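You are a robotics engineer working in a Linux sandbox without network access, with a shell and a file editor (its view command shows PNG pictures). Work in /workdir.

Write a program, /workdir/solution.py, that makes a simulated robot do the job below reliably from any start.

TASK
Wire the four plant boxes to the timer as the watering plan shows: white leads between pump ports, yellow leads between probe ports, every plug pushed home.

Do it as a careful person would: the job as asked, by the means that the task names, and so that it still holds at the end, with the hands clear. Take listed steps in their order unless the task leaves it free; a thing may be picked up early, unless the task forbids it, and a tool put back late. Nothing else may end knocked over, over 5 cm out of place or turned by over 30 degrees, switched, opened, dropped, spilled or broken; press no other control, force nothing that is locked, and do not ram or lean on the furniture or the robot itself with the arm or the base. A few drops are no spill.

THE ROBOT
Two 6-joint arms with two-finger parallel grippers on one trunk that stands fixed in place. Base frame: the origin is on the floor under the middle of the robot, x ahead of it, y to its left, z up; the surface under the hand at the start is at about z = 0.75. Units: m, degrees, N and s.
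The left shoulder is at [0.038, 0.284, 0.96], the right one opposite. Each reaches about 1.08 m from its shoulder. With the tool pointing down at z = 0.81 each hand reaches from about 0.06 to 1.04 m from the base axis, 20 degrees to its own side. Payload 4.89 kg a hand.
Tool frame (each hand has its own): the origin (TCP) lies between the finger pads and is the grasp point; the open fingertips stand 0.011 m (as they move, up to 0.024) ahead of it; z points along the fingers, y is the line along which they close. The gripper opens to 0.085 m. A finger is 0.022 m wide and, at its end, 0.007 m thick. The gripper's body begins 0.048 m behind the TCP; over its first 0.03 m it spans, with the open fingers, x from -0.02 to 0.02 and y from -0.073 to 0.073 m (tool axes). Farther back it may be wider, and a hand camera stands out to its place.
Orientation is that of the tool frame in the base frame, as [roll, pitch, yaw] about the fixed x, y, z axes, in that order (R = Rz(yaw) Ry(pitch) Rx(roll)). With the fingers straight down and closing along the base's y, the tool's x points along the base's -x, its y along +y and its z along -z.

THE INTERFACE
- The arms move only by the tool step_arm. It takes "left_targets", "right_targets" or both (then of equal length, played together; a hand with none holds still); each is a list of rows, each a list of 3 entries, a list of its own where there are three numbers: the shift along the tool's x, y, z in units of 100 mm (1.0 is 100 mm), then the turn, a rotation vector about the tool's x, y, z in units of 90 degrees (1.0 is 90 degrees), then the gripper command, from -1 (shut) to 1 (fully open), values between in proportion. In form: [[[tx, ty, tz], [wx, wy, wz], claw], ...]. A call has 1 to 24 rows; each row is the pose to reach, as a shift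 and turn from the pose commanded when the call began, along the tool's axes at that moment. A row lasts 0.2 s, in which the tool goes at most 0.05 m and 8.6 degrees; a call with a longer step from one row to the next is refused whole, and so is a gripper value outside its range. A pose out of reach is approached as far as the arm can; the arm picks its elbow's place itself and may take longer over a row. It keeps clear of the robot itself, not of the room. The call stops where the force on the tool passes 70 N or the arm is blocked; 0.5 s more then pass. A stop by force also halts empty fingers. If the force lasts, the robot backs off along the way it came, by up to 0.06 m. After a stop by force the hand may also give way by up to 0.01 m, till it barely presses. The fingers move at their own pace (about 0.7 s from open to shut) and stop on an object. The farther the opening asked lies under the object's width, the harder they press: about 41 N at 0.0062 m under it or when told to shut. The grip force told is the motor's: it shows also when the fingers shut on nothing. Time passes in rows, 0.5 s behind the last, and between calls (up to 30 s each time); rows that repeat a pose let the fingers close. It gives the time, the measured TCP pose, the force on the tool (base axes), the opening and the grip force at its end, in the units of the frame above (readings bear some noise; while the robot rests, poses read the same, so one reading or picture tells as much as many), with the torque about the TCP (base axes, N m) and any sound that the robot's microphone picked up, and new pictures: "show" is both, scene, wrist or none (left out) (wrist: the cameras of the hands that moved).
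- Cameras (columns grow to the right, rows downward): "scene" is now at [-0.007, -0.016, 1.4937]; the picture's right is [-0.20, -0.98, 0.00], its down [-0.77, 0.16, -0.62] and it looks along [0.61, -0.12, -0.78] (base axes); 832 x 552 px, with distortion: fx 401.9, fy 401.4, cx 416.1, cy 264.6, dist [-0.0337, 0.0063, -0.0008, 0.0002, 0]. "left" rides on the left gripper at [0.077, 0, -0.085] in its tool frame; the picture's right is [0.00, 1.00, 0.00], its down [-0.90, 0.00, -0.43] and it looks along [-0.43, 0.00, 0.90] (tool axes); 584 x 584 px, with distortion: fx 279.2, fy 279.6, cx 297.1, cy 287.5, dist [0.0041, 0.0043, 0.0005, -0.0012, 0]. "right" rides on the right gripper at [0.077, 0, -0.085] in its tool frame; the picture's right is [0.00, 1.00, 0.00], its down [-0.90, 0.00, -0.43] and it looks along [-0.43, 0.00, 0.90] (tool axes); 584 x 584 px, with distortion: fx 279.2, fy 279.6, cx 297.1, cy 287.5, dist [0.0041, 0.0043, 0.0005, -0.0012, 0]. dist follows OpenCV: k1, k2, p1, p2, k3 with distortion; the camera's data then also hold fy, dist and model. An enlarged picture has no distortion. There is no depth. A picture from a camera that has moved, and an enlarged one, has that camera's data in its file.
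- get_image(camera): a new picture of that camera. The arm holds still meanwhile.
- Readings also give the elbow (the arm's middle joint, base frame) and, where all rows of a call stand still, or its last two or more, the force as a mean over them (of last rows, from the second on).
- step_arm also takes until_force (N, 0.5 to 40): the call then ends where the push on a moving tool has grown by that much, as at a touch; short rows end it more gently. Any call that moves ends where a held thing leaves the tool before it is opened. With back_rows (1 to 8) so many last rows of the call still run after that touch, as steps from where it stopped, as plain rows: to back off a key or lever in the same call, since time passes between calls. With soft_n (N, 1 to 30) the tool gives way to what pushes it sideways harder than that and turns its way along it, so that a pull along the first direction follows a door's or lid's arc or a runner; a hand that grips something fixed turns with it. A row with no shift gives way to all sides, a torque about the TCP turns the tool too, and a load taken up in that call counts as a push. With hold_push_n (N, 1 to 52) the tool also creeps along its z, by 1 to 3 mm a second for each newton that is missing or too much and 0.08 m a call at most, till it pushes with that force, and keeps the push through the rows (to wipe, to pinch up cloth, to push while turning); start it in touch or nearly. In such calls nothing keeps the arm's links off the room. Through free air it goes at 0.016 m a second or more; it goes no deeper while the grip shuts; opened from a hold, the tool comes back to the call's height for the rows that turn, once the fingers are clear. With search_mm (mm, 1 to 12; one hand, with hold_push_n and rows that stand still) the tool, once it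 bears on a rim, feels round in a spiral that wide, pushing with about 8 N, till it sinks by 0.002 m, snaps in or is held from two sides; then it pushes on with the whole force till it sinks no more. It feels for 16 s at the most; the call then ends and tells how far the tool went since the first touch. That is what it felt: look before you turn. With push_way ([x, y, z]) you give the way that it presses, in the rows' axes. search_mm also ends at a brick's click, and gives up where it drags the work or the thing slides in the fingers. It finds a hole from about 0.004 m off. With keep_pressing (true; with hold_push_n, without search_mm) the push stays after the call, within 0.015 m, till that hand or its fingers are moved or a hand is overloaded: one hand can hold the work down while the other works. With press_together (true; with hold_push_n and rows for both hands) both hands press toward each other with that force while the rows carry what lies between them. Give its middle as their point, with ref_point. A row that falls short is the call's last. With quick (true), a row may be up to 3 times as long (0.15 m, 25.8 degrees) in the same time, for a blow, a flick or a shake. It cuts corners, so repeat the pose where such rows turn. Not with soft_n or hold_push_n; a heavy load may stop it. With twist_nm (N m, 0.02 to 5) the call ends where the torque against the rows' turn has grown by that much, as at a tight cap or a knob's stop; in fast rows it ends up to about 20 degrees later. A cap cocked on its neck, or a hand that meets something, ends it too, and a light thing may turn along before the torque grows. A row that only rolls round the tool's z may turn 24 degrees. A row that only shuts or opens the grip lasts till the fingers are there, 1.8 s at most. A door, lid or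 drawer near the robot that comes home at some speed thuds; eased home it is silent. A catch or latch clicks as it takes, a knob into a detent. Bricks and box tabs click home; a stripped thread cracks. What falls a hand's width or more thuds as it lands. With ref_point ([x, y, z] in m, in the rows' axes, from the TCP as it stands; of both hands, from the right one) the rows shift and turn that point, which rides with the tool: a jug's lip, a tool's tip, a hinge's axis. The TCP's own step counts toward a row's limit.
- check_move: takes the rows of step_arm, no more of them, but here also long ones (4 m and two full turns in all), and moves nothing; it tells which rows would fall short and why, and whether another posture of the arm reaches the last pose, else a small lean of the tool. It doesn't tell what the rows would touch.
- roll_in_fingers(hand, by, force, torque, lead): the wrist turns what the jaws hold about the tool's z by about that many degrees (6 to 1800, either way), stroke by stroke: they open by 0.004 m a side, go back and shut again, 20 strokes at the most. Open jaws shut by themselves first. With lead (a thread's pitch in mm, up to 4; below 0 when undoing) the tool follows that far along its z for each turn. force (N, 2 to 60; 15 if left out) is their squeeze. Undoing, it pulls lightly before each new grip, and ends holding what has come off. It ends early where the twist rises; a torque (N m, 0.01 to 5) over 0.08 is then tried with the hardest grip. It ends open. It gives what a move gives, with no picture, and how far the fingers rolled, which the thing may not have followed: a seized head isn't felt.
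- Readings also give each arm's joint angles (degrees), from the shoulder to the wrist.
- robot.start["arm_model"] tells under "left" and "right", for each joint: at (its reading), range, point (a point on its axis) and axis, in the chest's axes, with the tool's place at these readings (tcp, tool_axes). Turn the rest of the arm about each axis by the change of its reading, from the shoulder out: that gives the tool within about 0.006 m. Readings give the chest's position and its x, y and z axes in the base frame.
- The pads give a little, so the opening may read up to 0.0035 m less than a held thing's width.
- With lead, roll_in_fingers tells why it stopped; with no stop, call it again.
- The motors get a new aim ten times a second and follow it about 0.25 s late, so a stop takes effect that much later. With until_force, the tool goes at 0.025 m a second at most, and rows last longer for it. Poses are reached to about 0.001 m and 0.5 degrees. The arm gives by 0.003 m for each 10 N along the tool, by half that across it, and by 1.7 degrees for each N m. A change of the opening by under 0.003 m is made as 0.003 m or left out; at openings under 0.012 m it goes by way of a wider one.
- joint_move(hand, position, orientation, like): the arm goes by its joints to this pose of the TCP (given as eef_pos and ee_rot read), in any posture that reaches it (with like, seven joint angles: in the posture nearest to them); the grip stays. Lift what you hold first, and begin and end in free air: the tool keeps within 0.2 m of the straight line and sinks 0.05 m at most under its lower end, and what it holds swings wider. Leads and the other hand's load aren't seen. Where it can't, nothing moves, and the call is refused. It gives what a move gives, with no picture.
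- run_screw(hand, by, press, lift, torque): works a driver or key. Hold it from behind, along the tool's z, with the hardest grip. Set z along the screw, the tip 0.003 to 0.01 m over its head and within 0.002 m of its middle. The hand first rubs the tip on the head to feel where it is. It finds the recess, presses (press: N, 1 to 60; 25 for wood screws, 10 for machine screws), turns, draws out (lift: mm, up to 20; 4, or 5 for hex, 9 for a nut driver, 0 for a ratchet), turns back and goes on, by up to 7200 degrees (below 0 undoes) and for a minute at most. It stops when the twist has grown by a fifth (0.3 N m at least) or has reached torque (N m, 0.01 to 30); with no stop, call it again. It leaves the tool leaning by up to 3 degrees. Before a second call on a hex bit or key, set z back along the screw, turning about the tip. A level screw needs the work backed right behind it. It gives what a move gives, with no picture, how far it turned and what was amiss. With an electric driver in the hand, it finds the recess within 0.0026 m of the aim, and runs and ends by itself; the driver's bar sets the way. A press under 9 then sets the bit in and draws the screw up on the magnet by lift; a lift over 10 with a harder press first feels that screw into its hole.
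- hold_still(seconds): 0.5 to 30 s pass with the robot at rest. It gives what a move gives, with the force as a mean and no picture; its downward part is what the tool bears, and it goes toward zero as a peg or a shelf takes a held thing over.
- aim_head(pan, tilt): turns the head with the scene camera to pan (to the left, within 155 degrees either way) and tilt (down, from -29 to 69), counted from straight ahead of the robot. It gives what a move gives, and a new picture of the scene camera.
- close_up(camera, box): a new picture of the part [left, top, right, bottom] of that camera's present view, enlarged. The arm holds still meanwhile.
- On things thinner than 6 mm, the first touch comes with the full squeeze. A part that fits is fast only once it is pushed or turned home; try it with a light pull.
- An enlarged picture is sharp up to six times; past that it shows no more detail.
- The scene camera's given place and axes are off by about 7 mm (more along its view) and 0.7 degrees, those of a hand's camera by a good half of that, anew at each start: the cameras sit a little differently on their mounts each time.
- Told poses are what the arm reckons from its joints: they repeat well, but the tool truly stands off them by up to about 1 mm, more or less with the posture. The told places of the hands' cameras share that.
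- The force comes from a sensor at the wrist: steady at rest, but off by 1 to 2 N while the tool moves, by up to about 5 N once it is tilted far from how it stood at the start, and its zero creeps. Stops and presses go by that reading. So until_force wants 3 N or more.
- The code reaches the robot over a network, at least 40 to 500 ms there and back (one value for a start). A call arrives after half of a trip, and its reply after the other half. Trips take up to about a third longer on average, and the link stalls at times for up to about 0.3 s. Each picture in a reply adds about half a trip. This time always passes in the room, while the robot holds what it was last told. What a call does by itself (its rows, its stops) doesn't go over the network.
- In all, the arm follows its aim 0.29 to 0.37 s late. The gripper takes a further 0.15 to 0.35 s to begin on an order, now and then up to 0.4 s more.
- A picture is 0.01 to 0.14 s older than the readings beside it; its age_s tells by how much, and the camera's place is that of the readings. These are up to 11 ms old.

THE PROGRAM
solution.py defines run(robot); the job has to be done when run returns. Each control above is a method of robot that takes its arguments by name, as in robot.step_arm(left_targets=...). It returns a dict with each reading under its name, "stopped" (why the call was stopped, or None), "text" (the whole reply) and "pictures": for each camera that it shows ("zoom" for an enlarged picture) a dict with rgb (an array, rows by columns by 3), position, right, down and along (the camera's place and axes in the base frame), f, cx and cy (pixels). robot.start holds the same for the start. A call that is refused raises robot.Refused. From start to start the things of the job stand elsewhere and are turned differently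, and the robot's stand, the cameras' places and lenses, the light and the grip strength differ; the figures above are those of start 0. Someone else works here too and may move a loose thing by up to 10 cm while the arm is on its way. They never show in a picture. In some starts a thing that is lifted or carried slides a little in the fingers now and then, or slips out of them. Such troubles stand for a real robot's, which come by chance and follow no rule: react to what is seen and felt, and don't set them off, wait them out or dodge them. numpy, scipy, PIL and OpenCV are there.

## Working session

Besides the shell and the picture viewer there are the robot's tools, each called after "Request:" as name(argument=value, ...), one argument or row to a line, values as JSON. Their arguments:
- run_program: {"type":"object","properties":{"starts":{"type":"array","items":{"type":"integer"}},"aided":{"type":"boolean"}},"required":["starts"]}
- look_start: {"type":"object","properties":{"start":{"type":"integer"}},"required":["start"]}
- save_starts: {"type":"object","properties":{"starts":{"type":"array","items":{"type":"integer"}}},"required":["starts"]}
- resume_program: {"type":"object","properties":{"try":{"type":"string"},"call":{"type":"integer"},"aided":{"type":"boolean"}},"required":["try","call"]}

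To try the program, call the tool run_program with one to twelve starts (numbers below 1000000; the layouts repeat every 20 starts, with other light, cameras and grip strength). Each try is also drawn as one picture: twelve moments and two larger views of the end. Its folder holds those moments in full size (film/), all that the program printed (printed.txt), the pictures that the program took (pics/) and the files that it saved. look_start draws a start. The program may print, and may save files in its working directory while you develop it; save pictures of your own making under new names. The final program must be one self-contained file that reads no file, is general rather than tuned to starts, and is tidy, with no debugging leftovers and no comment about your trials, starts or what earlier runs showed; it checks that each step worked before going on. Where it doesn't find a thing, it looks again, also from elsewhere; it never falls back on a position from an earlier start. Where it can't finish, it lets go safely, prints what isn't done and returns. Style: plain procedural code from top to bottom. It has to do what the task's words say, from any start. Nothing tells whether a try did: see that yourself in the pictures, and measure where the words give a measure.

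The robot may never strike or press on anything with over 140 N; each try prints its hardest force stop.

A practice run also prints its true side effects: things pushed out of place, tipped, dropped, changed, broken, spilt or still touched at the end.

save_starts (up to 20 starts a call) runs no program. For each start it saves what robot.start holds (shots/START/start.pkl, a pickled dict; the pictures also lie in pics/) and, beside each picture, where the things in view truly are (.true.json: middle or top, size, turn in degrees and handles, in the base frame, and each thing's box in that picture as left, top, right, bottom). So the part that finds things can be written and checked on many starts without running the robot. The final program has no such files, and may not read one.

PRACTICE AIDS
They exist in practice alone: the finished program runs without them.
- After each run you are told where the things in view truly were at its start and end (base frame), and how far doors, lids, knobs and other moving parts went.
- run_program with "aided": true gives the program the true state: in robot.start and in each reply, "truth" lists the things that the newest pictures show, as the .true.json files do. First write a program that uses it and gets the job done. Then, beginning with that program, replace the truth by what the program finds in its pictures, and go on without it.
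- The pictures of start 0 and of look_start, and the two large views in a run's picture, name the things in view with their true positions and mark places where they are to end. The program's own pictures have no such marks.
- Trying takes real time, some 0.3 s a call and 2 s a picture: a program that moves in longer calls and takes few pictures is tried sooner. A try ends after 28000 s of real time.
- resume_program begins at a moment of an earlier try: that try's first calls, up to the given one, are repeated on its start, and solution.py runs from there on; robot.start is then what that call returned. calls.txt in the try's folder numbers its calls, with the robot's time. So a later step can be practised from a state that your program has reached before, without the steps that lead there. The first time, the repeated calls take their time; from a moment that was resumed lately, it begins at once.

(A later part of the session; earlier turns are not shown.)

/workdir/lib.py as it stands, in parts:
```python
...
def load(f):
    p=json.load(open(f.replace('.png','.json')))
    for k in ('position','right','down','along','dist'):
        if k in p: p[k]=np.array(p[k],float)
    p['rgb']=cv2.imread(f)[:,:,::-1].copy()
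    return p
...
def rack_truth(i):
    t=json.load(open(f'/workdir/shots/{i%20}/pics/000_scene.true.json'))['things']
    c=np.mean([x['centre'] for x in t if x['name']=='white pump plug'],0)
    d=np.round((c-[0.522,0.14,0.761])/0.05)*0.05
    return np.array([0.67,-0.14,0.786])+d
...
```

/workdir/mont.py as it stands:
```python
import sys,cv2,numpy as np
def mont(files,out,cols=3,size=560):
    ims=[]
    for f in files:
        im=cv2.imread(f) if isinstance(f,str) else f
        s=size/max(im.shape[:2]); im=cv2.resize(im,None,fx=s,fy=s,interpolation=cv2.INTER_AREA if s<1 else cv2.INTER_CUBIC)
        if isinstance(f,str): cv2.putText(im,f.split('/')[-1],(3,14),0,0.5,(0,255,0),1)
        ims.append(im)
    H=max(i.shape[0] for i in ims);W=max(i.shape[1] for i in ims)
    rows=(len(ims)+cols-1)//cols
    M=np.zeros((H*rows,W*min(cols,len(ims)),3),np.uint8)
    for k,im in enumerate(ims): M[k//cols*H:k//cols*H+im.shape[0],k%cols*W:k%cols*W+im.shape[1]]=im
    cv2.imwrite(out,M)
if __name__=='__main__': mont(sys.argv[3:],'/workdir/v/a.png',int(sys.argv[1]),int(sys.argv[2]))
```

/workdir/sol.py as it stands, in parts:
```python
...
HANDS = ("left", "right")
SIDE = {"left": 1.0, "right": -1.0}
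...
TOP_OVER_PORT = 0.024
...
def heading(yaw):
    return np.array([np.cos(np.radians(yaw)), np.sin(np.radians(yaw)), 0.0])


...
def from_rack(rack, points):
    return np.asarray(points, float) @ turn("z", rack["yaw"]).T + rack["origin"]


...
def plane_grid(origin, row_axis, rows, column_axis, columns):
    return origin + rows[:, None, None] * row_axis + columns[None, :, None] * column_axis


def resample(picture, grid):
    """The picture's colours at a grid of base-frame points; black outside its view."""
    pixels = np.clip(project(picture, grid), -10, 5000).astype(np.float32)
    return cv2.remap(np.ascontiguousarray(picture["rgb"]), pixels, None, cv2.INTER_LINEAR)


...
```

Request:
run_program(
  starts=[84,85,87,88,91,92,94,95,96,98,99,100],
)

```text
start 84: the program ran to its end; ended at 1106 s after 349 calls; force stops 0; side effects: none; picture: runs/028_start84/film.png
truly, at the start (base frame, m): white pump lead middle [0.492, 0.282, 0.758]; white pump plug middle [0.462, 0.168, 0.761], turned 175.0 degrees; white pump plug middle [0.5, 0.165, 0.761], turned 175.0 degrees; white pump lead middle [0.54, 0.242, 0.758]; white pump plug middle [0.533, 0.36, 0.761], turned -5.0 degrees; white pump plug middle [0.571, 0.356, 0.761], turned -5.0 degrees; white pump lead middle [0.596, 0.272, 0.758]; white pump plug middle [0.566, 0.159, 0.761], turned 175.0 degrees; white pump plug middle [0.603, 0.155, 0.761], turned 175.0 degrees; white pump lead middle [0.644, 0.232, 0.758]; white pump plug middle [0.636, 0.35, 0.761], turned -5.0 degrees; white pump plug middle [0.674, 0.346, 0.761], turned -5.0 degrees; yellow probe lead middle [0.5, -0.342, 0.758]; yellow probe plug middle [0.478, -0.225, 0.761], turned 2.0 degrees; yellow probe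 plug middle [0.516, -0.224, 0.761], turned 2.0 degrees; yellow probe lead middle [0.551, -0.306, 0.758]
truly, at the end (base frame, m): white pump lead middle [0.641, -0.132, 0.773]; white pump plug middle [0.707, 0.004, 0.786], turned -88.0 degrees; white pump plug middle [0.707, -0.267, 0.786], turned -92.0 degrees; white pump lead middle [0.612, 0.128, 0.779]; white pump plug middle [0.707, 0.035, 0.786], turned -91.0 degrees; white pump plug middle [0.707, 0.218, 0.786], turned -89.0 degrees; white pump lead middle [0.613, -0.062, 0.767]; white pump plug middle [0.707, -0.192, 0.786], turned -92.0 degrees; white pump plug middle [0.707, 0.064, 0.786], turned -88.0 degrees; white pump lead middle [0.64, 0.087, 0.779]; white pump plug middle [0.707, -0.026, 0.786], turned -89.0 degrees; white pump plug middle [0.707, 0.144, 0.786], turned -91.0 degrees; yellow probe lead middle [0.642, 0.052, 0.775]; yellow probe plug middle [0.709, -0.085, 0.786], turned -90.0 degrees; yellow probe plug middle [0.709, 0.186, 0.786], turned -89.0 degrees; yellow probe lead middle [0.615, -0.206, 0.776]
All eight leads are plugged in as the plan shows.

start 85: the program ran to its end; ended at 1126 s after 352 calls; force stops 0; side effects: none; picture: runs/028_start85/film.png
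truly, at the start (base frame, m): white pump lead middle [0.441, 0.37, 0.758]; white pump plug middle [0.411, 0.256, 0.761], turned 175.0 degrees; white pump plug middle [0.449, 0.253, 0.761], turned 175.0 degrees; white pump lead middle [0.489, 0.331, 0.758]; white pump plug middle [0.48, 0.448, 0.761], turned -5.0 degrees; white pump plug middle [0.518, 0.445, 0.761], turned -5.0 degrees; white pump lead middle [0.544, 0.361, 0.758]; white pump plug middle [0.515, 0.247, 0.761], turned 175.0 degrees; white pump plug middle [0.553, 0.244, 0.761], turned 175.0 degrees; white pump lead middle [0.593, 0.322, 0.758]; white pump plug middle [0.584, 0.439, 0.761], turned -5.0 degrees; white pump plug middle [0.622, 0.436, 0.761], turned -5.0 degrees; yellow probe lead middle [0.442, -0.244, 0.758]; yellow probe plug middle [0.418, -0.126, 0.761], turned 2.0 degrees; yellow probe plug middle [0.456, -0.125, 0.761], turned 2.0 degrees; yellow probe lead middle [0.492, -0.207, 0.758]
truly, at the end (base frame, m): white pump lead middle [0.587, -0.032, 0.775]; white pump plug middle [0.657, 0.104, 0.786], turned -88.0 degrees; white pump plug middle [0.657, -0.167, 0.786], turned -92.0 degrees; white pump lead middle [0.566, 0.226, 0.776]; white pump plug middle [0.657, 0.135, 0.786], turned -91.0 degrees; white pump plug middle [0.657, 0.318, 0.786], turned -89.0 degrees; white pump lead middle [0.563, 0.038, 0.768]; white pump plug middle [0.657, -0.092, 0.786], turned -92.0 degrees; white pump plug middle [0.657, 0.164, 0.786], turned -88.0 degrees; white pump lead middle [0.59, 0.185, 0.779]; white pump plug middle [0.657, 0.075, 0.786], turned -89.0 degrees; white pump plug middle [0.657, 0.244, 0.786], turned -91.0 degrees; yellow probe lead middle [0.59, 0.152, 0.776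]; yellow probe plug middle [0.659, 0.015, 0.786], turned -91.0 degrees; yellow probe plug middle [0.659, 0.286, 0.786], turned -89.0 degrees; yellow probe lead middle [0.565, -0.105, 0.777]
All eight leads are plugged in as the plan shows.

start 87: the program ran to its end; ended at 1062 s after 343 calls; force stops 0; side effects: none; picture: runs/028_start87/film.png
truly, at the start (base frame, m): white pump lead middle [0.547, 0.311, 0.758]; white pump plug middle [0.521, 0.197, 0.761], turned 176.0 degrees; white pump plug middle [0.558, 0.194, 0.761], turned 176.0 degrees; white pump lead middle [0.597, 0.273, 0.758]; white pump plug middle [0.585, 0.39, 0.761], turned -4.0 degrees; white pump plug middle [0.623, 0.388, 0.761], turned -4.0 degrees; white pump lead middle [0.651, 0.305, 0.758]; white pump plug middle [0.624, 0.19, 0.761], turned 176.0 degrees; white pump plug middle [0.662, 0.188, 0.761], turned 176.0 degrees; white pump lead middle [0.7, 0.267, 0.758]; white pump plug middle [0.689, 0.384, 0.761], turned -4.0 degrees; white pump plug middle [0.727, 0.381, 0.761], turned -4.0 degrees; yellow probe lead middle [0.55, -0.279, 0.758]; yellow probe plug middle [0.534, -0.161, 0.761], turned -2.0 degrees; yellow probe plug middle [0.572, -0.162, 0.761], turned -2.0 degrees; yellow probe lead middle [0.602, -0.246, 0.758]
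truly, at the end (base frame, m): white pump lead middle [0.693, -0.082, 0.775]; white pump plug middle [0.757, 0.054, 0.786], turned -89.0 degrees; white pump plug middle [0.757, -0.217, 0.786], turned -92.0 degrees; white pump lead middle [0.665, 0.176, 0.775]; white pump plug middle [0.757, 0.085, 0.786], turned -91.0 degrees; white pump plug middle [0.757, 0.268, 0.786], turned -89.0 degrees; white pump lead middle [0.664, -0.012, 0.766]; white pump plug middle [0.757, -0.142, 0.786], turned -92.0 degrees; white pump plug middle [0.757, 0.114, 0.786], turned -89.0 degrees; white pump lead middle [0.693, 0.132, 0.776]; white pump plug middle [0.757, 0.024, 0.787], turned -89.0 degrees; white pump plug middle [0.757, 0.194, 0.786], turned -91.0 degrees; yellow probe lead middle [0.691, 0.101, 0.774]; yellow probe plug middle [0.759, -0.035, 0.786], turned -90.0 degrees; yellow probe plug middle [0.759, 0.236, 0.786], turned -89.0 degrees; yellow probe lead middle [0.666, -0.156, 0.776]
All eight leads are plugged in as the plan shows.

start 88: the program ran to its end; ended at 1155 s after 367 calls; force stops 0; side effects: none; picture: runs/028_start88/film.png
truly, at the start (base frame, m): white pump lead middle [0.445, 0.219, 0.758]; white pump plug middle [0.421, 0.104, 0.761], turned 178.0 degrees; white pump plug middle [0.459, 0.102, 0.761], turned 178.0 degrees; white pump lead middle [0.496, 0.182, 0.758]; white pump plug middle [0.481, 0.299, 0.761], turned -2.0 degrees; white pump plug middle [0.519, 0.297, 0.761], turned -2.0 degrees; white pump lead middle [0.549, 0.215, 0.758]; white pump plug middle [0.525, 0.099, 0.761], turned 178.0 degrees; white pump plug middle [0.563, 0.098, 0.761], turned 178.0 degrees; white pump lead middle [0.6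, 0.177, 0.758]; white pump plug middle [0.585, 0.294, 0.761], turned -2.0 degrees; white pump plug middle [0.623, 0.293, 0.761], turned -2.0 degrees; yellow probe lead middle [0.447, -0.395, 0.758]; yellow probe plug middle [0.424, -0.277, 0.761], turned 2.0 degrees; yellow probe plug middle [0.462, -0.276, 0.761], turned 2.0 degrees; yellow probe lead middle [0.497, -0.359, 0.758]
truly, at the end (base frame, m): white pump lead middle [0.588, -0.181, 0.776]; white pump plug middle [0.657, -0.046, 0.785], turned -90.0 degrees; white pump plug middle [0.657, -0.317, 0.786], turned -92.0 degrees; white pump lead middle [0.565, 0.076, 0.777]; white pump plug middle [0.657, -0.015, 0.786], turned -91.0 degrees; white pump plug middle [0.657, 0.168, 0.786], turned -89.0 degrees; white pump lead middle [0.564, -0.112, 0.766]; white pump plug middle [0.657, -0.242, 0.786], turned -92.0 degrees; white pump plug middle [0.657, 0.014, 0.785], turned -88.0 degrees; white pump lead middle [0.596, 0.034, 0.774]; white pump plug middle [0.657, -0.075, 0.787], turned -89.0 degrees; white pump plug middle [0.657, 0.094, 0.786], turned -91.0 degrees; yellow probe lead middle [0.594, 0.001, 0.773]; yellow probe plug middle [0.659, -0.135, 0.786], turned -90.0 degrees; yellow probe plug middle [0.659, 0.137, 0.786], turned -89.0 degrees; yellow probe lead middle [0.566, -0.256, 0.776]
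All eight leads are plugged in as the plan shows.

start 91: the program ran to its end; ended at 1181 s after 364 calls; force stops 0; side effects: none; picture: runs/028_start91/film.png
truly, at the start (base frame, m): white pump lead middle [0.542, 0.353, 0.758]; white pump plug middle [0.517, 0.238, 0.761], turned 177.0 degrees; white pump plug middle [0.555, 0.237, 0.761], turned 177.0 degrees; white pump lead middle [0.592, 0.316, 0.758]; white pump plug middle [0.578, 0.433, 0.761], turned -3.0 degrees; white pump plug middle [0.616, 0.431, 0.761], turned -3.0 degrees; white pump lead middle [0.646, 0.349, 0.758]; white pump plug middle [0.621, 0.234, 0.761], turned 177.0 degrees; white pump plug middle [0.659, 0.232, 0.761], turned 177.0 degrees; white pump lead middle [0.696, 0.311, 0.758]; white pump plug middle [0.682, 0.428, 0.761], turned -3.0 degrees; white pump plug middle [0.72, 0.427, 0.761], turned -3.0 degrees; yellow probe lead middle [0.544, -0.238, 0.758]; yellow probe plug middle [0.525, -0.119, 0.761], turned 0.0 degrees; yellow probe plug middle [0.563, -0.119, 0.761], turned 0.0 degrees; yellow probe lead middle [0.596, -0.203, 0.758]
truly, at the end (base frame, m): white pump lead middle [0.689, -0.032, 0.776]; white pump plug middle [0.757, 0.104, 0.786], turned -89.0 degrees; white pump plug middle [0.757, -0.167, 0.786], turned -92.0 degrees; white pump lead middle [0.665, 0.226, 0.776]; white pump plug middle [0.757, 0.135, 0.786], turned -91.0 degrees; white pump plug middle [0.757, 0.318, 0.786], turned -89.0 degrees; white pump lead middle [0.663, 0.037, 0.767]; white pump plug middle [0.757, -0.092, 0.786], turned -92.0 degrees; white pump plug middle [0.757, 0.164, 0.786], turned -88.0 degrees; white pump lead middle [0.693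, 0.181, 0.775]; white pump plug middle [0.757, 0.074, 0.787], turned -89.0 degrees; white pump plug middle [0.757, 0.244, 0.786], turned -92.0 degrees; yellow probe lead middle [0.695, 0.152, 0.776]; yellow probe plug middle [0.759, 0.015, 0.786], turned -90.0 degrees; yellow probe plug middle [0.759, 0.287, 0.786], turned -90.0 degrees; yellow probe lead middle [0.666, -0.106, 0.776]
All eight leads are plugged in as the plan shows.

start 92: the program ran to its end; ended at 1215 s after 381 calls; force stops 0; side effects: none; picture: runs/028_start92/film.png
truly, at the start (base frame, m): white pump lead middle [0.594, 0.207, 0.758]; white pump plug middle [0.575, 0.091, 0.761], turned 180.0 degrees; white pump plug middle [0.613, 0.091, 0.761], turned 180.0 degrees; white pump lead middle [0.646, 0.172, 0.758]; white pump plug middle [0.627, 0.288, 0.761], turned 0.0 degrees; white pump plug middle [0.665, 0.288, 0.761], turned 0.0 degrees; white pump lead middle [0.698, 0.207, 0.758]; white pump plug middle [0.679, 0.091, 0.761], turned 180.0 degrees; white pump plug middle [0.717, 0.091, 0.761], turned 180.0 degrees; white pump lead middle [0.75, 0.172, 0.758]; white pump plug middle [0.731, 0.288, 0.761], turned 0.0 degrees; white pump plug middle [0.769, 0.288, 0.761], turned 0.0 degrees; yellow probe lead middle [0.59, -0.393, 0.758]; yellow probe plug middle [0.562, -0.276, 0.761], turned 4.0 degrees; yellow probe plug middle [0.6, -0.274, 0.761], turned 4.0 degrees; yellow probe lead middle [0.639, -0.354, 0.758]
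truly, at the end (base frame, m): white pump lead middle [0.736, -0.181, 0.776]; white pump plug middle [0.807, -0.046, 0.786], turned -88.0 degrees; white pump plug middle [0.807, -0.317, 0.786], turned -92.0 degrees; white pump lead middle [0.712, 0.077, 0.778]; white pump plug middle [0.807, -0.015, 0.786], turned -91.0 degrees; white pump plug middle [0.806, 0.168, 0.786], turned -88.0 degrees; white pump lead middle [0.714, -0.113, 0.766]; white pump plug middle [0.807, -0.242, 0.786], turned -91.0 degrees; white pump plug middle [0.807, 0.014, 0.786], turned -88.0 degrees; white pump lead middle [0.723, 0.026, 0.783]; white pump plug middle [0.807, -0.075, 0.786], turned 93.0 degrees; white pump plug middle [0.807, 0.093, 0.786], turned -89.0 degrees; yellow probe lead middle [0.736, 0.0, 0.774]; yellow probe plug middle [0.809, -0.135, 0.786], turned -91.0 degrees; yellow probe plug middle [0.809, 0.136, 0.786], turned -89.0 degrees; yellow probe lead middle [0.716, -0.256, 0.776]
All eight leads are plugged in as the plan shows.

start 94: the program ran to its end; ended at 1126 s after 361 calls; force stops 0; side effects: none; picture: runs/028_start94/film.png
truly, at the start (base frame, m): white pump lead middle [0.498, 0.201, 0.758]; white pump plug middle [0.479, 0.084, 0.761], turned -180.0 degrees; white pump plug middle [0.517, 0.085, 0.761], turned -180.0 degrees; white pump lead middle [0.549, 0.166, 0.758]; white pump plug middle [0.53, 0.282, 0.761], turned 0.0 degrees; white pump plug middle [0.568, 0.282, 0.761], turned 0.0 degrees; white pump lead middle [0.602, 0.201, 0.758]; white pump plug middle [0.583, 0.085, 0.761], turned -180.0 degrees; white pump plug middle [0.621, 0.085, 0.761], turned -180.0 degrees; white pump lead middle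 [0.653, 0.166, 0.758]; white pump plug middle [0.634, 0.282, 0.761], turned 0.0 degrees; white pump plug middle [0.672, 0.282, 0.761], turned 0.0 degrees; yellow probe lead middle [0.487, -0.397, 0.758]; yellow probe plug middle [0.461, -0.28, 0.761], turned 3.0 degrees; yellow probe plug middle [0.499, -0.278, 0.761], turned 3.0 degrees; yellow probe lead middle [0.536, -0.359, 0.758]
truly, at the end (base frame, m): white pump lead middle [0.636, -0.182, 0.776]; white pump plug middle [0.707, -0.046, 0.786], turned -89.0 degrees; white pump plug middle [0.707, -0.317, 0.786], turned -92.0 degrees; white pump lead middle [0.616, 0.076, 0.775]; white pump plug middle [0.707, -0.015, 0.786], turned -91.0 degrees; white pump plug middle [0.707, 0.168, 0.786], turned -88.0 degrees; white pump lead middle [0.614, -0.112, 0.767]; white pump plug middle [0.707, -0.242, 0.786], turned -92.0 degrees; white pump plug middle [0.707, 0.014, 0.786], turned -89.0 degrees; white pump lead middle [0.646, 0.028, 0.774]; white pump plug middle [0.707, -0.075, 0.787], turned -89.0 degrees; white pump plug middle [0.707, 0.094, 0.786], turned -90.0 degrees; yellow probe lead middle [0.64, -0.001, 0.774]; yellow probe plug middle [0.709, -0.135, 0.786], turned -90.0 degrees; yellow probe plug middle [0.709, 0.136, 0.786], turned -89.0 degrees; yellow probe lead middle [0.616, -0.255, 0.776]
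All eight leads are plugged in as the plan shows.

start 95: the program ran to its end; ended at 1207 s after 388 calls; force stops 0; side effects: none; picture: runs/028_start95/film.png
truly, at the start (base frame, m): white pump lead middle [0.444, 0.358, 0.758]; white pump plug middle [0.428, 0.241, 0.761], turned -178.0 degrees; white pump plug middle [0.466, 0.242, 0.761], turned -179.0 degrees; white pump lead middle [0.497, 0.324, 0.758]; white pump plug middle [0.475, 0.44, 0.761], turned 2.0 degrees; white pump plug middle [0.513, 0.441, 0.761], turned 2.0 degrees; white pump lead middle [0.548, 0.36, 0.758]; white pump plug middle [0.532, 0.244, 0.761], turned -178.0 degrees; white pump plug middle [0.57, 0.245, 0.761], turned -179.0 degrees; white pump lead middle [0.601, 0.327, 0.758]; white pump plug middle [0.579, 0.442, 0.761], turned 2.0 degrees; white pump plug middle [0.617, 0.443, 0.761], turned 1.0 degrees; yellow probe lead middle [0.444, -0.238, 0.758]; yellow probe plug middle [0.425, -0.119, 0.761], turned 0.0 degrees; yellow probe plug middle [0.463, -0.119, 0.761], turned 0.0 degrees; yellow probe lead middle [0.496, -0.203, 0.758]
truly, at the end (base frame, m): white pump lead middle [0.589, -0.032, 0.776]; white pump plug middle [0.657, 0.104, 0.785], turned -89.0 degrees; white pump plug middle [0.657, -0.167, 0.786], turned -92.0 degrees; white pump lead middle [0.566, 0.225, 0.776]; white pump plug middle [0.657, 0.135, 0.786], turned -91.0 degrees; white pump plug middle [0.657, 0.318, 0.786], turned -89.0 degrees; white pump lead middle [0.563, 0.038, 0.768]; white pump plug middle [0.657, -0.092, 0.786], turned -92.0 degrees; white pump plug middle [0.657, 0.164, 0.786], turned -88.0 degrees; white pump lead middle [0.6, 0.188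, 0.781]; white pump plug middle [0.657, 0.075, 0.787], turned -91.0 degrees; white pump plug middle [0.657, 0.243, 0.786], turned -89.0 degrees; yellow probe lead middle [0.591, 0.152, 0.774]; yellow probe plug middle [0.659, 0.015, 0.786], turned -91.0 degrees; yellow probe plug middle [0.659, 0.286, 0.786], turned -89.0 degrees; yellow probe lead middle [0.566, -0.106, 0.776]
All eight leads are plugged in as the plan shows.

start 96: the program ran to its end; ended at 1089 s after 355 calls; force stops 0; side effects: none; picture: runs/028_start96/film.png
truly, at the start (base frame, m): white pump lead middle [0.444, 0.207, 0.758]; white pump plug middle [0.425, 0.091, 0.761], turned 180.0 degrees; white pump plug middle [0.463, 0.091, 0.761], turned 180.0 degrees; white pump lead middle [0.496, 0.172, 0.758]; white pump plug middle [0.477, 0.289, 0.761], turned 0.0 degrees; white pump plug middle [0.515, 0.289, 0.761], turned 0.0 degrees; white pump lead middle [0.548, 0.207, 0.758]; white pump plug middle [0.529, 0.091, 0.761], turned 180.0 degrees; white pump plug middle [0.567, 0.091, 0.761], turned 180.0 degrees; white pump lead middle [0.6, 0.172, 0.758]; white pump plug middle [0.581, 0.288, 0.761], turned 0.0 degrees; white pump plug middle [0.619, 0.288, 0.761], turned 0.0 degrees; yellow probe lead middle [0.444, -0.388, 0.758]; yellow probe plug middle [0.425, -0.269, 0.761], turned 0.0 degrees; yellow probe plug middle [0.463, -0.269, 0.761], turned 0.0 degrees; yellow probe lead middle [0.496, -0.353, 0.758]
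truly, at the end (base frame, m): white pump lead middle [0.592, -0.182, 0.774]; white pump plug middle [0.657, -0.046, 0.785], turned -89.0 degrees; white pump plug middle [0.657, -0.317, 0.786], turned -91.0 degrees; white pump lead middle [0.565, 0.075, 0.775]; white pump plug middle [0.657, -0.015, 0.786], turned -91.0 degrees; white pump plug middle [0.656, 0.168, 0.786], turned -88.0 degrees; white pump lead middle [0.564, -0.112, 0.765]; white pump plug middle [0.657, -0.242, 0.786], turned -92.0 degrees; white pump plug middle [0.657, 0.014, 0.786], turned -89.0 degrees; white pump lead middle [0.595, 0.031, 0.774]; white pump plug middle [0.657, -0.075, 0.787], turned -89.0 degrees; white pump plug middle [0.657, 0.094, 0.786], turned -90.0 degrees; yellow probe lead middle [0.592, 0.001, 0.773]; yellow probe plug middle [0.659, -0.135, 0.786], turned -90.0 degrees; yellow probe plug middle [0.659, 0.136, 0.786], turned -89.0 degrees; yellow probe lead middle [0.566, -0.256, 0.776]
All eight leads are plugged in as the plan shows.

start 98: the program ran to its end; ended at 1214 s after 367 calls; force stops 0; side effects: none; picture: runs/028_start98/film.png
truly, at the start (base frame, m): white pump lead middle [0.499, 0.307, 0.758]; white pump plug middle [0.476, 0.192, 0.761], turned 178.0 degrees; white pump plug middle [0.514, 0.191, 0.761], turned 178.0 degrees; white pump lead middle [0.549, 0.271, 0.758]; white pump plug middle [0.534, 0.388, 0.761], turned -2.0 degrees; white pump plug middle [0.572, 0.386, 0.761], turned -2.0 degrees; white pump lead middle [0.603, 0.304, 0.758]; white pump plug middle [0.58, 0.189, 0.761], turned 178.0 degrees; white pump plug middle [0.618, 0.188, 0.761], turned 178.0 degrees; white pump lead middle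 [0.653, 0.268, 0.758]; white pump plug middle [0.638, 0.384, 0.761], turned -2.0 degrees; white pump plug middle [0.676, 0.383, 0.761], turned -2.0 degrees; yellow probe lead middle [0.494, -0.288, 0.758]; yellow probe plug middle [0.475, -0.169, 0.761], turned 0.0 degrees; yellow probe plug middle [0.513, -0.169, 0.761], turned 0.0 degrees; yellow probe lead middle [0.546, -0.253, 0.758]
truly, at the end (base frame, m): white pump lead middle [0.647, -0.083, 0.775]; white pump plug middle [0.707, 0.054, 0.786], turned -89.0 degrees; white pump plug middle [0.707, -0.217, 0.786], turned -92.0 degrees; white pump lead middle [0.616, 0.176, 0.775]; white pump plug middle [0.707, 0.085, 0.786], turned -91.0 degrees; white pump plug middle [0.707, 0.268, 0.786], turned -88.0 degrees; white pump lead middle [0.614, -0.012, 0.765]; white pump plug middle [0.707, -0.142, 0.786], turned -92.0 degrees; white pump plug middle [0.707, 0.114, 0.785], turned -88.0 degrees; white pump lead middle [0.646, 0.13, 0.773]; white pump plug middle [0.707, 0.024, 0.787], turned -89.0 degrees; white pump plug middle [0.707, 0.194, 0.786], turned -91.0 degrees; yellow probe lead middle [0.642, 0.1, 0.774]; yellow probe plug middle [0.709, -0.035, 0.786], turned -90.0 degrees; yellow probe plug middle [0.709, 0.236, 0.786], turned -89.0 degrees; yellow probe lead middle [0.616, -0.156, 0.776]
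All eight leads are plugged in as the plan shows.

start 99: the program ran to its end; ended at 1100 s after 356 calls; force stops 0; side effects: none; picture: runs/028_start99/film.png
truly, at the start (base frame, m): white pump lead middle [0.501, 0.364, 0.758]; white pump plug middle [0.481, 0.248, 0.761], turned 180.0 degrees; white pump plug middle [0.519, 0.248, 0.761], turned 180.0 degrees; white pump lead middle [0.553, 0.329, 0.758]; white pump plug middle [0.534, 0.445, 0.761], turned 0.0 degrees; white pump plug middle [0.572, 0.445, 0.761], turned 0.0 degrees; white pump lead middle [0.605, 0.363, 0.758]; white pump plug middle [0.585, 0.247, 0.761], turned 180.0 degrees; white pump plug middle [0.623, 0.247, 0.761], turned 180.0 degrees; white pump lead middle [0.657, 0.328, 0.758]; white pump plug middle [0.638, 0.444, 0.761], turned 0.0 degrees; white pump plug middle [0.676, 0.444, 0.761], turned 0.0 degrees; yellow probe lead middle [0.494, -0.238, 0.758]; yellow probe plug middle [0.475, -0.119, 0.761], turned 0.0 degrees; yellow probe plug middle [0.513, -0.119, 0.761], turned 0.0 degrees; yellow probe lead middle [0.546, -0.203, 0.758]
truly, at the end (base frame, m): white pump lead middle [0.638, -0.03, 0.775]; white pump plug middle [0.707, 0.105, 0.785], turned -90.0 degrees; white pump plug middle [0.705, -0.166, 0.786], turned -93.0 degrees; white pump lead middle [0.615, 0.225, 0.777]; white pump plug middle [0.707, 0.135, 0.786], turned -91.0 degrees; white pump plug middle [0.707, 0.318, 0.786], turned -89.0 degrees; white pump lead middle [0.613, 0.037, 0.768]; white pump plug middle [0.707, -0.092, 0.786], turned -92.0 degrees; white pump plug middle [0.707, 0.164, 0.786], turned -89.0 degrees; white pump lead middle [0.65, 0.189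, 0.781]; white pump plug middle [0.707, 0.075, 0.787], turned -90.0 degrees; white pump plug middle [0.707, 0.243, 0.786], turned -89.0 degrees; yellow probe lead middle [0.642, 0.152, 0.774]; yellow probe plug middle [0.709, 0.015, 0.786], turned -91.0 degrees; yellow probe plug middle [0.709, 0.286, 0.786], turned -89.0 degrees; yellow probe lead middle [0.615, -0.106, 0.777]
All eight leads are plugged in as the plan shows.

start 100: the program ran to its end; ended at 5383 s after 1873 calls; force stops 0; side effects: none; picture: runs/028_start100/film.png
truly, at the start (base frame, m): white pump lead middle [0.444, 0.157, 0.758]; white pump plug middle [0.425, 0.041, 0.761], turned 180.0 degrees; white pump plug middle [0.463, 0.041, 0.761], turned 180.0 degrees; white pump lead middle [0.496, 0.122, 0.758]; white pump plug middle [0.477, 0.239, 0.761], turned 0.0 degrees; white pump plug middle [0.515, 0.239, 0.761], turned 0.0 degrees; white pump lead middle [0.548, 0.157, 0.758]; white pump plug middle [0.529, 0.041, 0.761], turned 180.0 degrees; white pump plug middle [0.567, 0.041, 0.761], turned 180.0 degrees; white pump lead middle [0.6, 0.122, 0.758]; white pump plug middle [0.581, 0.238, 0.761], turned 0.0 degrees; white pump plug middle [0.619, 0.238, 0.761], turned 0.0 degrees; yellow probe lead middle [0.444, -0.438, 0.758]; yellow probe plug middle [0.425, -0.319, 0.761], turned 0.0 degrees; yellow probe plug middle [0.463, -0.319, 0.761], turned 0.0 degrees; yellow probe lead middle [0.496, -0.403, 0.758]
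truly, at the end (base frame, m): white pump lead middle [0.574, -0.219, 0.783]; white pump plug middle [0.656, -0.367, 0.786], turned -91.0 degrees; white pump plug middle [0.657, -0.096, 0.786], turned -90.0 degrees; white pump lead middle [0.566, 0.024, 0.776]; white pump plug middle [0.657, -0.065, 0.786], turned -92.0 degrees; white pump plug middle [0.657, 0.118, 0.786], turned -88.0 degrees; white pump lead middle [0.577, -0.171, 0.774]; white pump plug middle [0.657, -0.036, 0.786], turned -89.0 degrees; white pump plug middle [0.657, -0.292, 0.785], turned 90.0 degrees; white pump lead middle [0.571, -0.058, 0.778]; white pump plug middle [0.657, -0.125, 0.786], turned 89.0 degrees; white pump plug middle [0.657, 0.043, 0.786], turned -88.0 degrees; yellow probe lead middle [0.524, -0.08, 0.778]; yellow probe plug middle [0.659, -0.185, 0.786], turned 92.0 degrees; yellow probe plug middle [0.476, 0.1, 0.761], turned -154.0 degrees; yellow probe lead middle [0.568, -0.305, 0.775]
Not done: the probe lead of LILY, the probe lead of FERN.
```

```bash
cd /workdir; cat pv.py; ls runs/028_start100/pics | wc -l; ls runs/028_start100/film; python3 pv.py 8 235 028_start100:18-110
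```

```text
# pv.py cols size run:cfrom-cto ... : zoom pictures of these calls
import sys,glob,cv2
from mont import mont
ims=[]
for a in sys.argv[3:]:
    r,c=a.split(':'); c=[int(x) for x in c.split('-')]; R='runs/'+r
    Z=sorted(glob.glob(R+'/pics/*zoom.png'),key=lambda f:int(f.split('/')[-1].split('_')[0]))
    C=[int(l.split()[0]) for l in open(R+'/calls.txt') if 'close_up' in l]
    for z,k in zip(Z,C):
        if c[0]<=k<=c[-1]:
            im=cv2.imread(z); cv2.putText(im,f'{r[4:]} c{k}',(5,40),0,1.3,(0,255,0),2); ims.append(im)
    if len(Z)!=len(C): print('pics',len(Z),'calls',len(C))
mont(ims,'v/a.png',int(sys.argv[1]),int(sys.argv[2]))
1498
00_0s.png
01_251s.png
02_1120s.png
03_1731s.png
04_2815s.png
05_3249s.png
06_3750s.png
07_4236s.png
08_4680s.png
09_4873s.png
10_5142s.png
11_5383s.png
```

View /workdir/v/a.png

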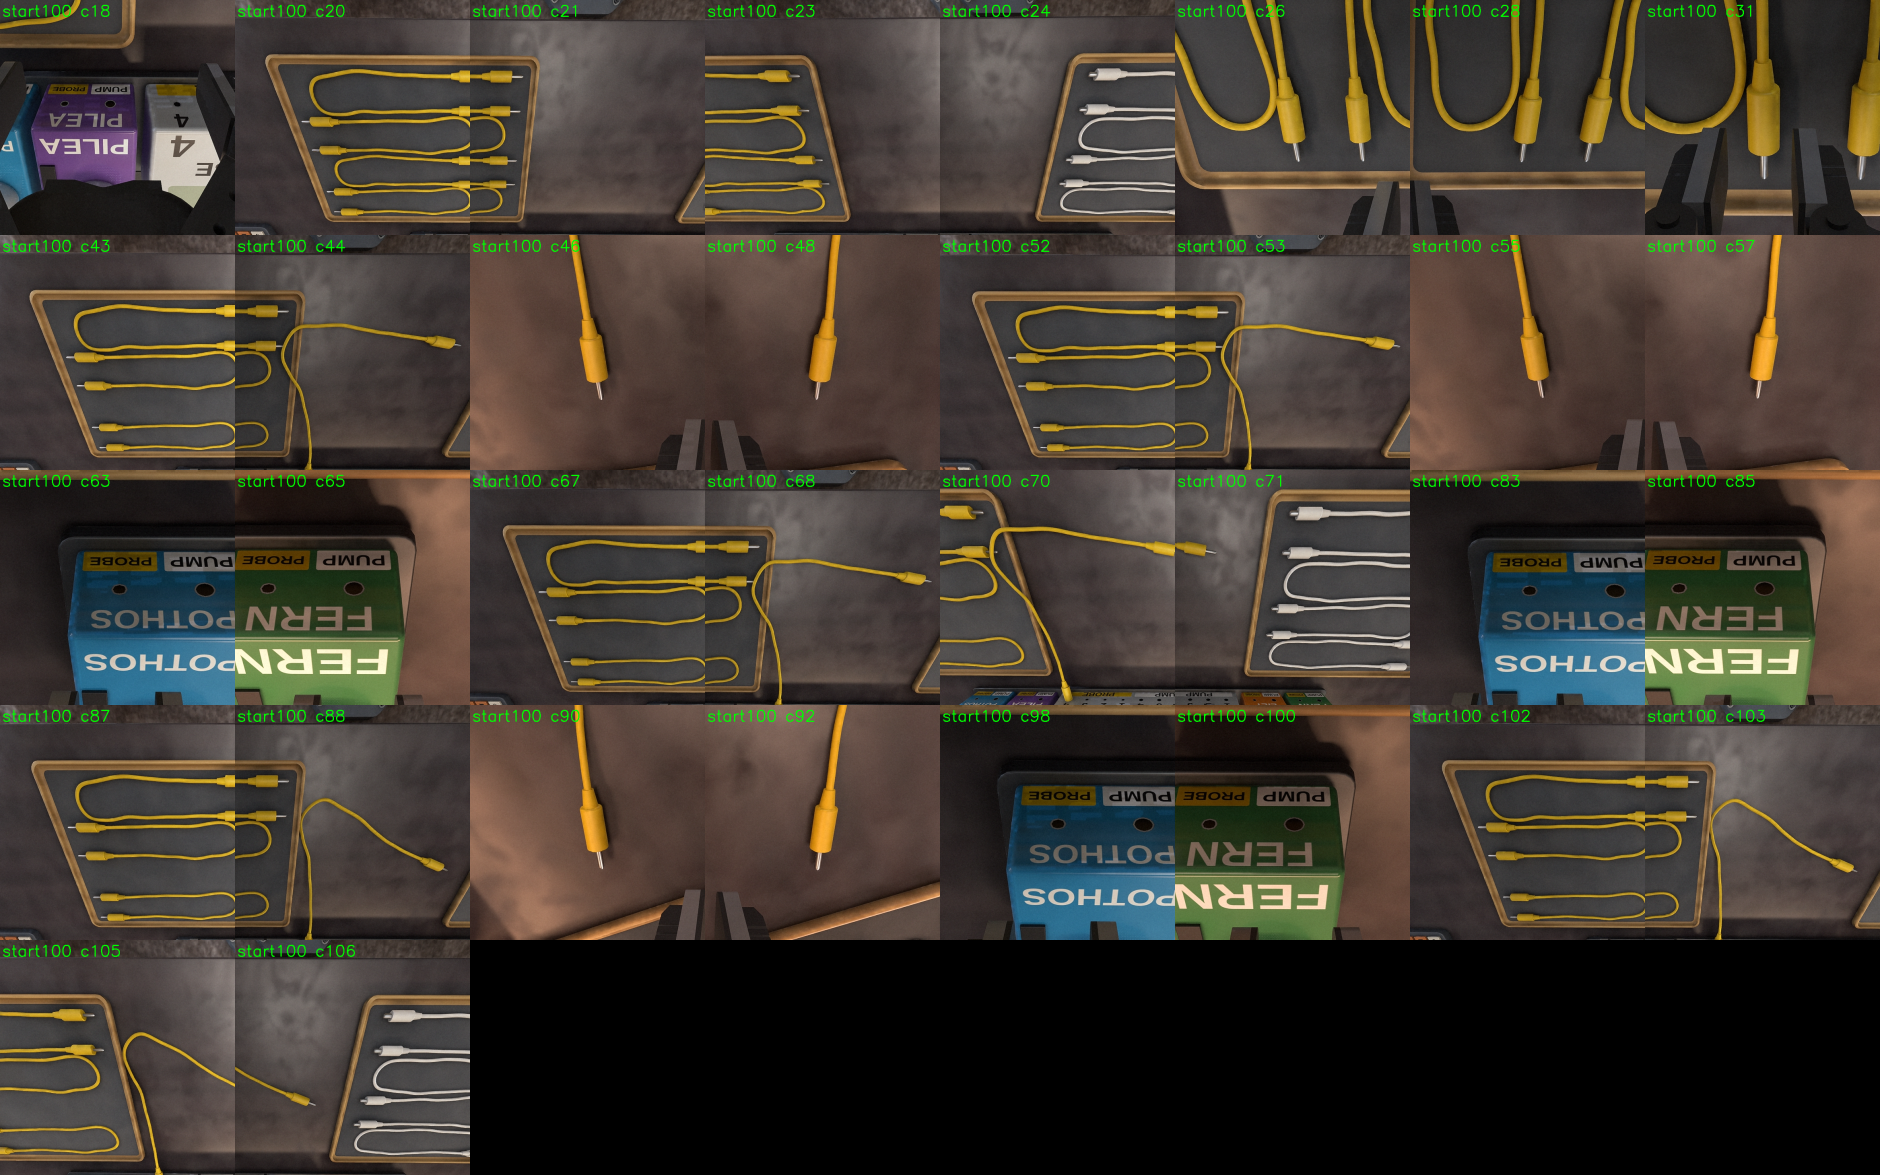

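```bash
cd /workdir && mkdir -p keep && for d in runs/028_*; do n=$(basename $d); mkdir -p keep/$n; for f in $(ls $d/pics | grep zoom | sort -n | head -130); do cp $d/pics/$f keep/$n/; done; for f in $(ls $d/pics | grep zoom | sort -n | tail -8); do cp $d/pics/$f keep/$n/; done; cp $(ls $d/film/* | tail -1) keep/$n/end.png;  done; du -sh keep; cat keep/028_start100/002_zoom.json | head -c 500; echo; cat > tc.py <<'E'
import glob,numpy as np,cv2,sol
from sol import *
from lib import load,rack_truth
def pics(d): return sorted(glob.glob(d+'/*zoom.png'),key=lambda f:int(f.split('/')[-1].split('_')[0]))
def hue(c): return cv2.cvtColor(np.float32([[c]]),cv2.COLOR_RGB2HSV)[0,0]
if __name__=='__main__':
  for d in sorted(glob.glob('keep/028_*')):
    s=int(d.split('start')[1]); rack={'origin':rack_truth(s),'yaw':0.0}; Z=pics(d)
    for h,hand in enumerate(HANDS):
        cs=[];ys=[]
        for f in Z[1+h:11:2]:
            p=load(f)
            g=plane_grid(from_rack(rack,(0,0,TOP_OVER_PORT)),heading(0),np.arange(0.005,0.04,0.001),heading(90)*SIDE[hand],np.arange(0.06,0.115,0.001))
            c=resample(p,g).reshape(-1,3); c=c[c.any(1)]
            cs.append(np.median(c,0) if len(c)>200 else np.full(3,np.nan))
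        cs=np.array(cs); r=cs/cs[:,1:2]
        print(s,hand[0],cs[:,1].round(),'R/G',r[:,0].round(2),'B/G',r[:,2].round(2))
E
python3 tc.py
```

```text
354M	keep

100 l [180.  nan 216. 200. 195.] R/G [1.21  nan 1.17 1.22 1.23] B/G [0.86  nan 0.86 0.86 0.85]
100 r [126. 168. 177.  nan 199.] R/G [1.06 1.07 1.03  nan 1.04] B/G [0.94 0.93 0.88  nan 0.94]
84 l [195.  nan 225. 201. 187.] R/G [1.13  nan 1.12 1.12 1.13] B/G [0.87  nan 0.86 0.87 0.86]
84 r [191. 196. 189.  nan 186.] R/G [1.1  1.09 1.1   nan 1.1 ] B/G [0.9  0.89 0.89  nan 0.9 ]
85 l [195.  nan 218. 203. 177.] R/G [1.08  nan 1.07 1.07 1.08] B/G [0.93  nan 0.92 0.92 0.92]
85 r [196. 195. 202.  nan 202.] R/G [1.06 1.06 1.05  nan 1.06] B/G [0.93 0.92 0.93  nan 0.93]
87 l [252.  nan 253. 254. 254.] R/G [ 1. nan  1.  1.  1.] B/G [ 1. nan  1.  1.  1.]
87 r [185. 208. 205.  nan 202.] R/G [1.06 1.06 1.05  nan 1.06] B/G [0.95 0.94 0.95  nan 0.94]
88 l [206.  nan 229. 212. 187.] R/G [1.09  nan 1.1  1.09 1.1 ] B/G [0.9   nan 0.9  0.91 0.9 ]
88 r [204. 201. 175.  nan 191.] R/G [1.05 1.05 1.04  nan 1.05] B/G [0.93 0.92 0.94  nan 0.92]
91 l [169.  nan 172. 188. 169.] R/G [1.05  nan 1.06 1.05 1.05] B/G [0.93  nan 0.92 0.93 0.93]
91 r [178. 176. 150.  nan 202.] R/G [1.08 1.08 1.09  nan 1.08] B/G [0.94 0.93 0.94  nan 0.94]
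92 l [200.  nan 225. 217. 210.] R/G [1.04  nan 1.03 1.04 1.05] B/G [0.9   nan 0.92 0.91 0.9 ]
92 r [233. 227. 207.  nan 223.] R/G [1.06 1.06 1.06  nan 1.07] B/G [0.91 0.9  0.91  nan 0.91]
94 l [230.  nan 243. 238. 224.] R/G [1.05  nan 1.05 1.04 1.06] B/G [0.94  nan 0.94 0.94 0.93]
94 r [194. 203. 202.  nan 216.] R/G [1.03 1.03 1.03  nan 1.03] B/G [0.97 0.96 0.96  nan 0.96]
95 l [146.  nan 193. 195. 182.] R/G [1.09  nan 1.08 1.09 1.09] B/G [0.96  nan 0.95 0.96 0.95]
95 r [180. 196. 200.  nan 195.] R/G [1.08 1.08 1.08  nan 1.08] B/G [0.96 0.95 0.96  nan 0.95]
96 l [198.  nan 210. 202. 195.] R/G [1.02  nan 1.01 1.01 1.03] B/G [0.94  nan 0.93 0.93 0.92]
96 r [188. 189.  34.  nan 175.] R/G [1.06 1.07 1.18  nan 1.07] B/G [0.9  0.89 0.82  nan 0.9 ]
98 l [200.  nan 223. 222. 195.] R/G [1.06  nan 1.06 1.06 1.07] B/G [0.94  nan 0.93 0.93 0.92]
98 r [215. 197. 195.  nan 192.] R/G [1.08 1.09 1.09  nan 1.09] B/G [0.93 0.91 0.93  nan 0.92]
99 l [167.  nan 190. 171. 167.] R/G [1.03  nan 1.02 1.03 1.04] B/G [0.94  nan 0.94 0.92 0.92]
99 r [ 69. 156.  47.  nan 170.] R/G [0.99 1.05 1.06  nan 1.04] B/G [1.01 0.92 0.91  nan 0.95]cat: keep/028_start100/002_zoom.json: No such file or directory
```

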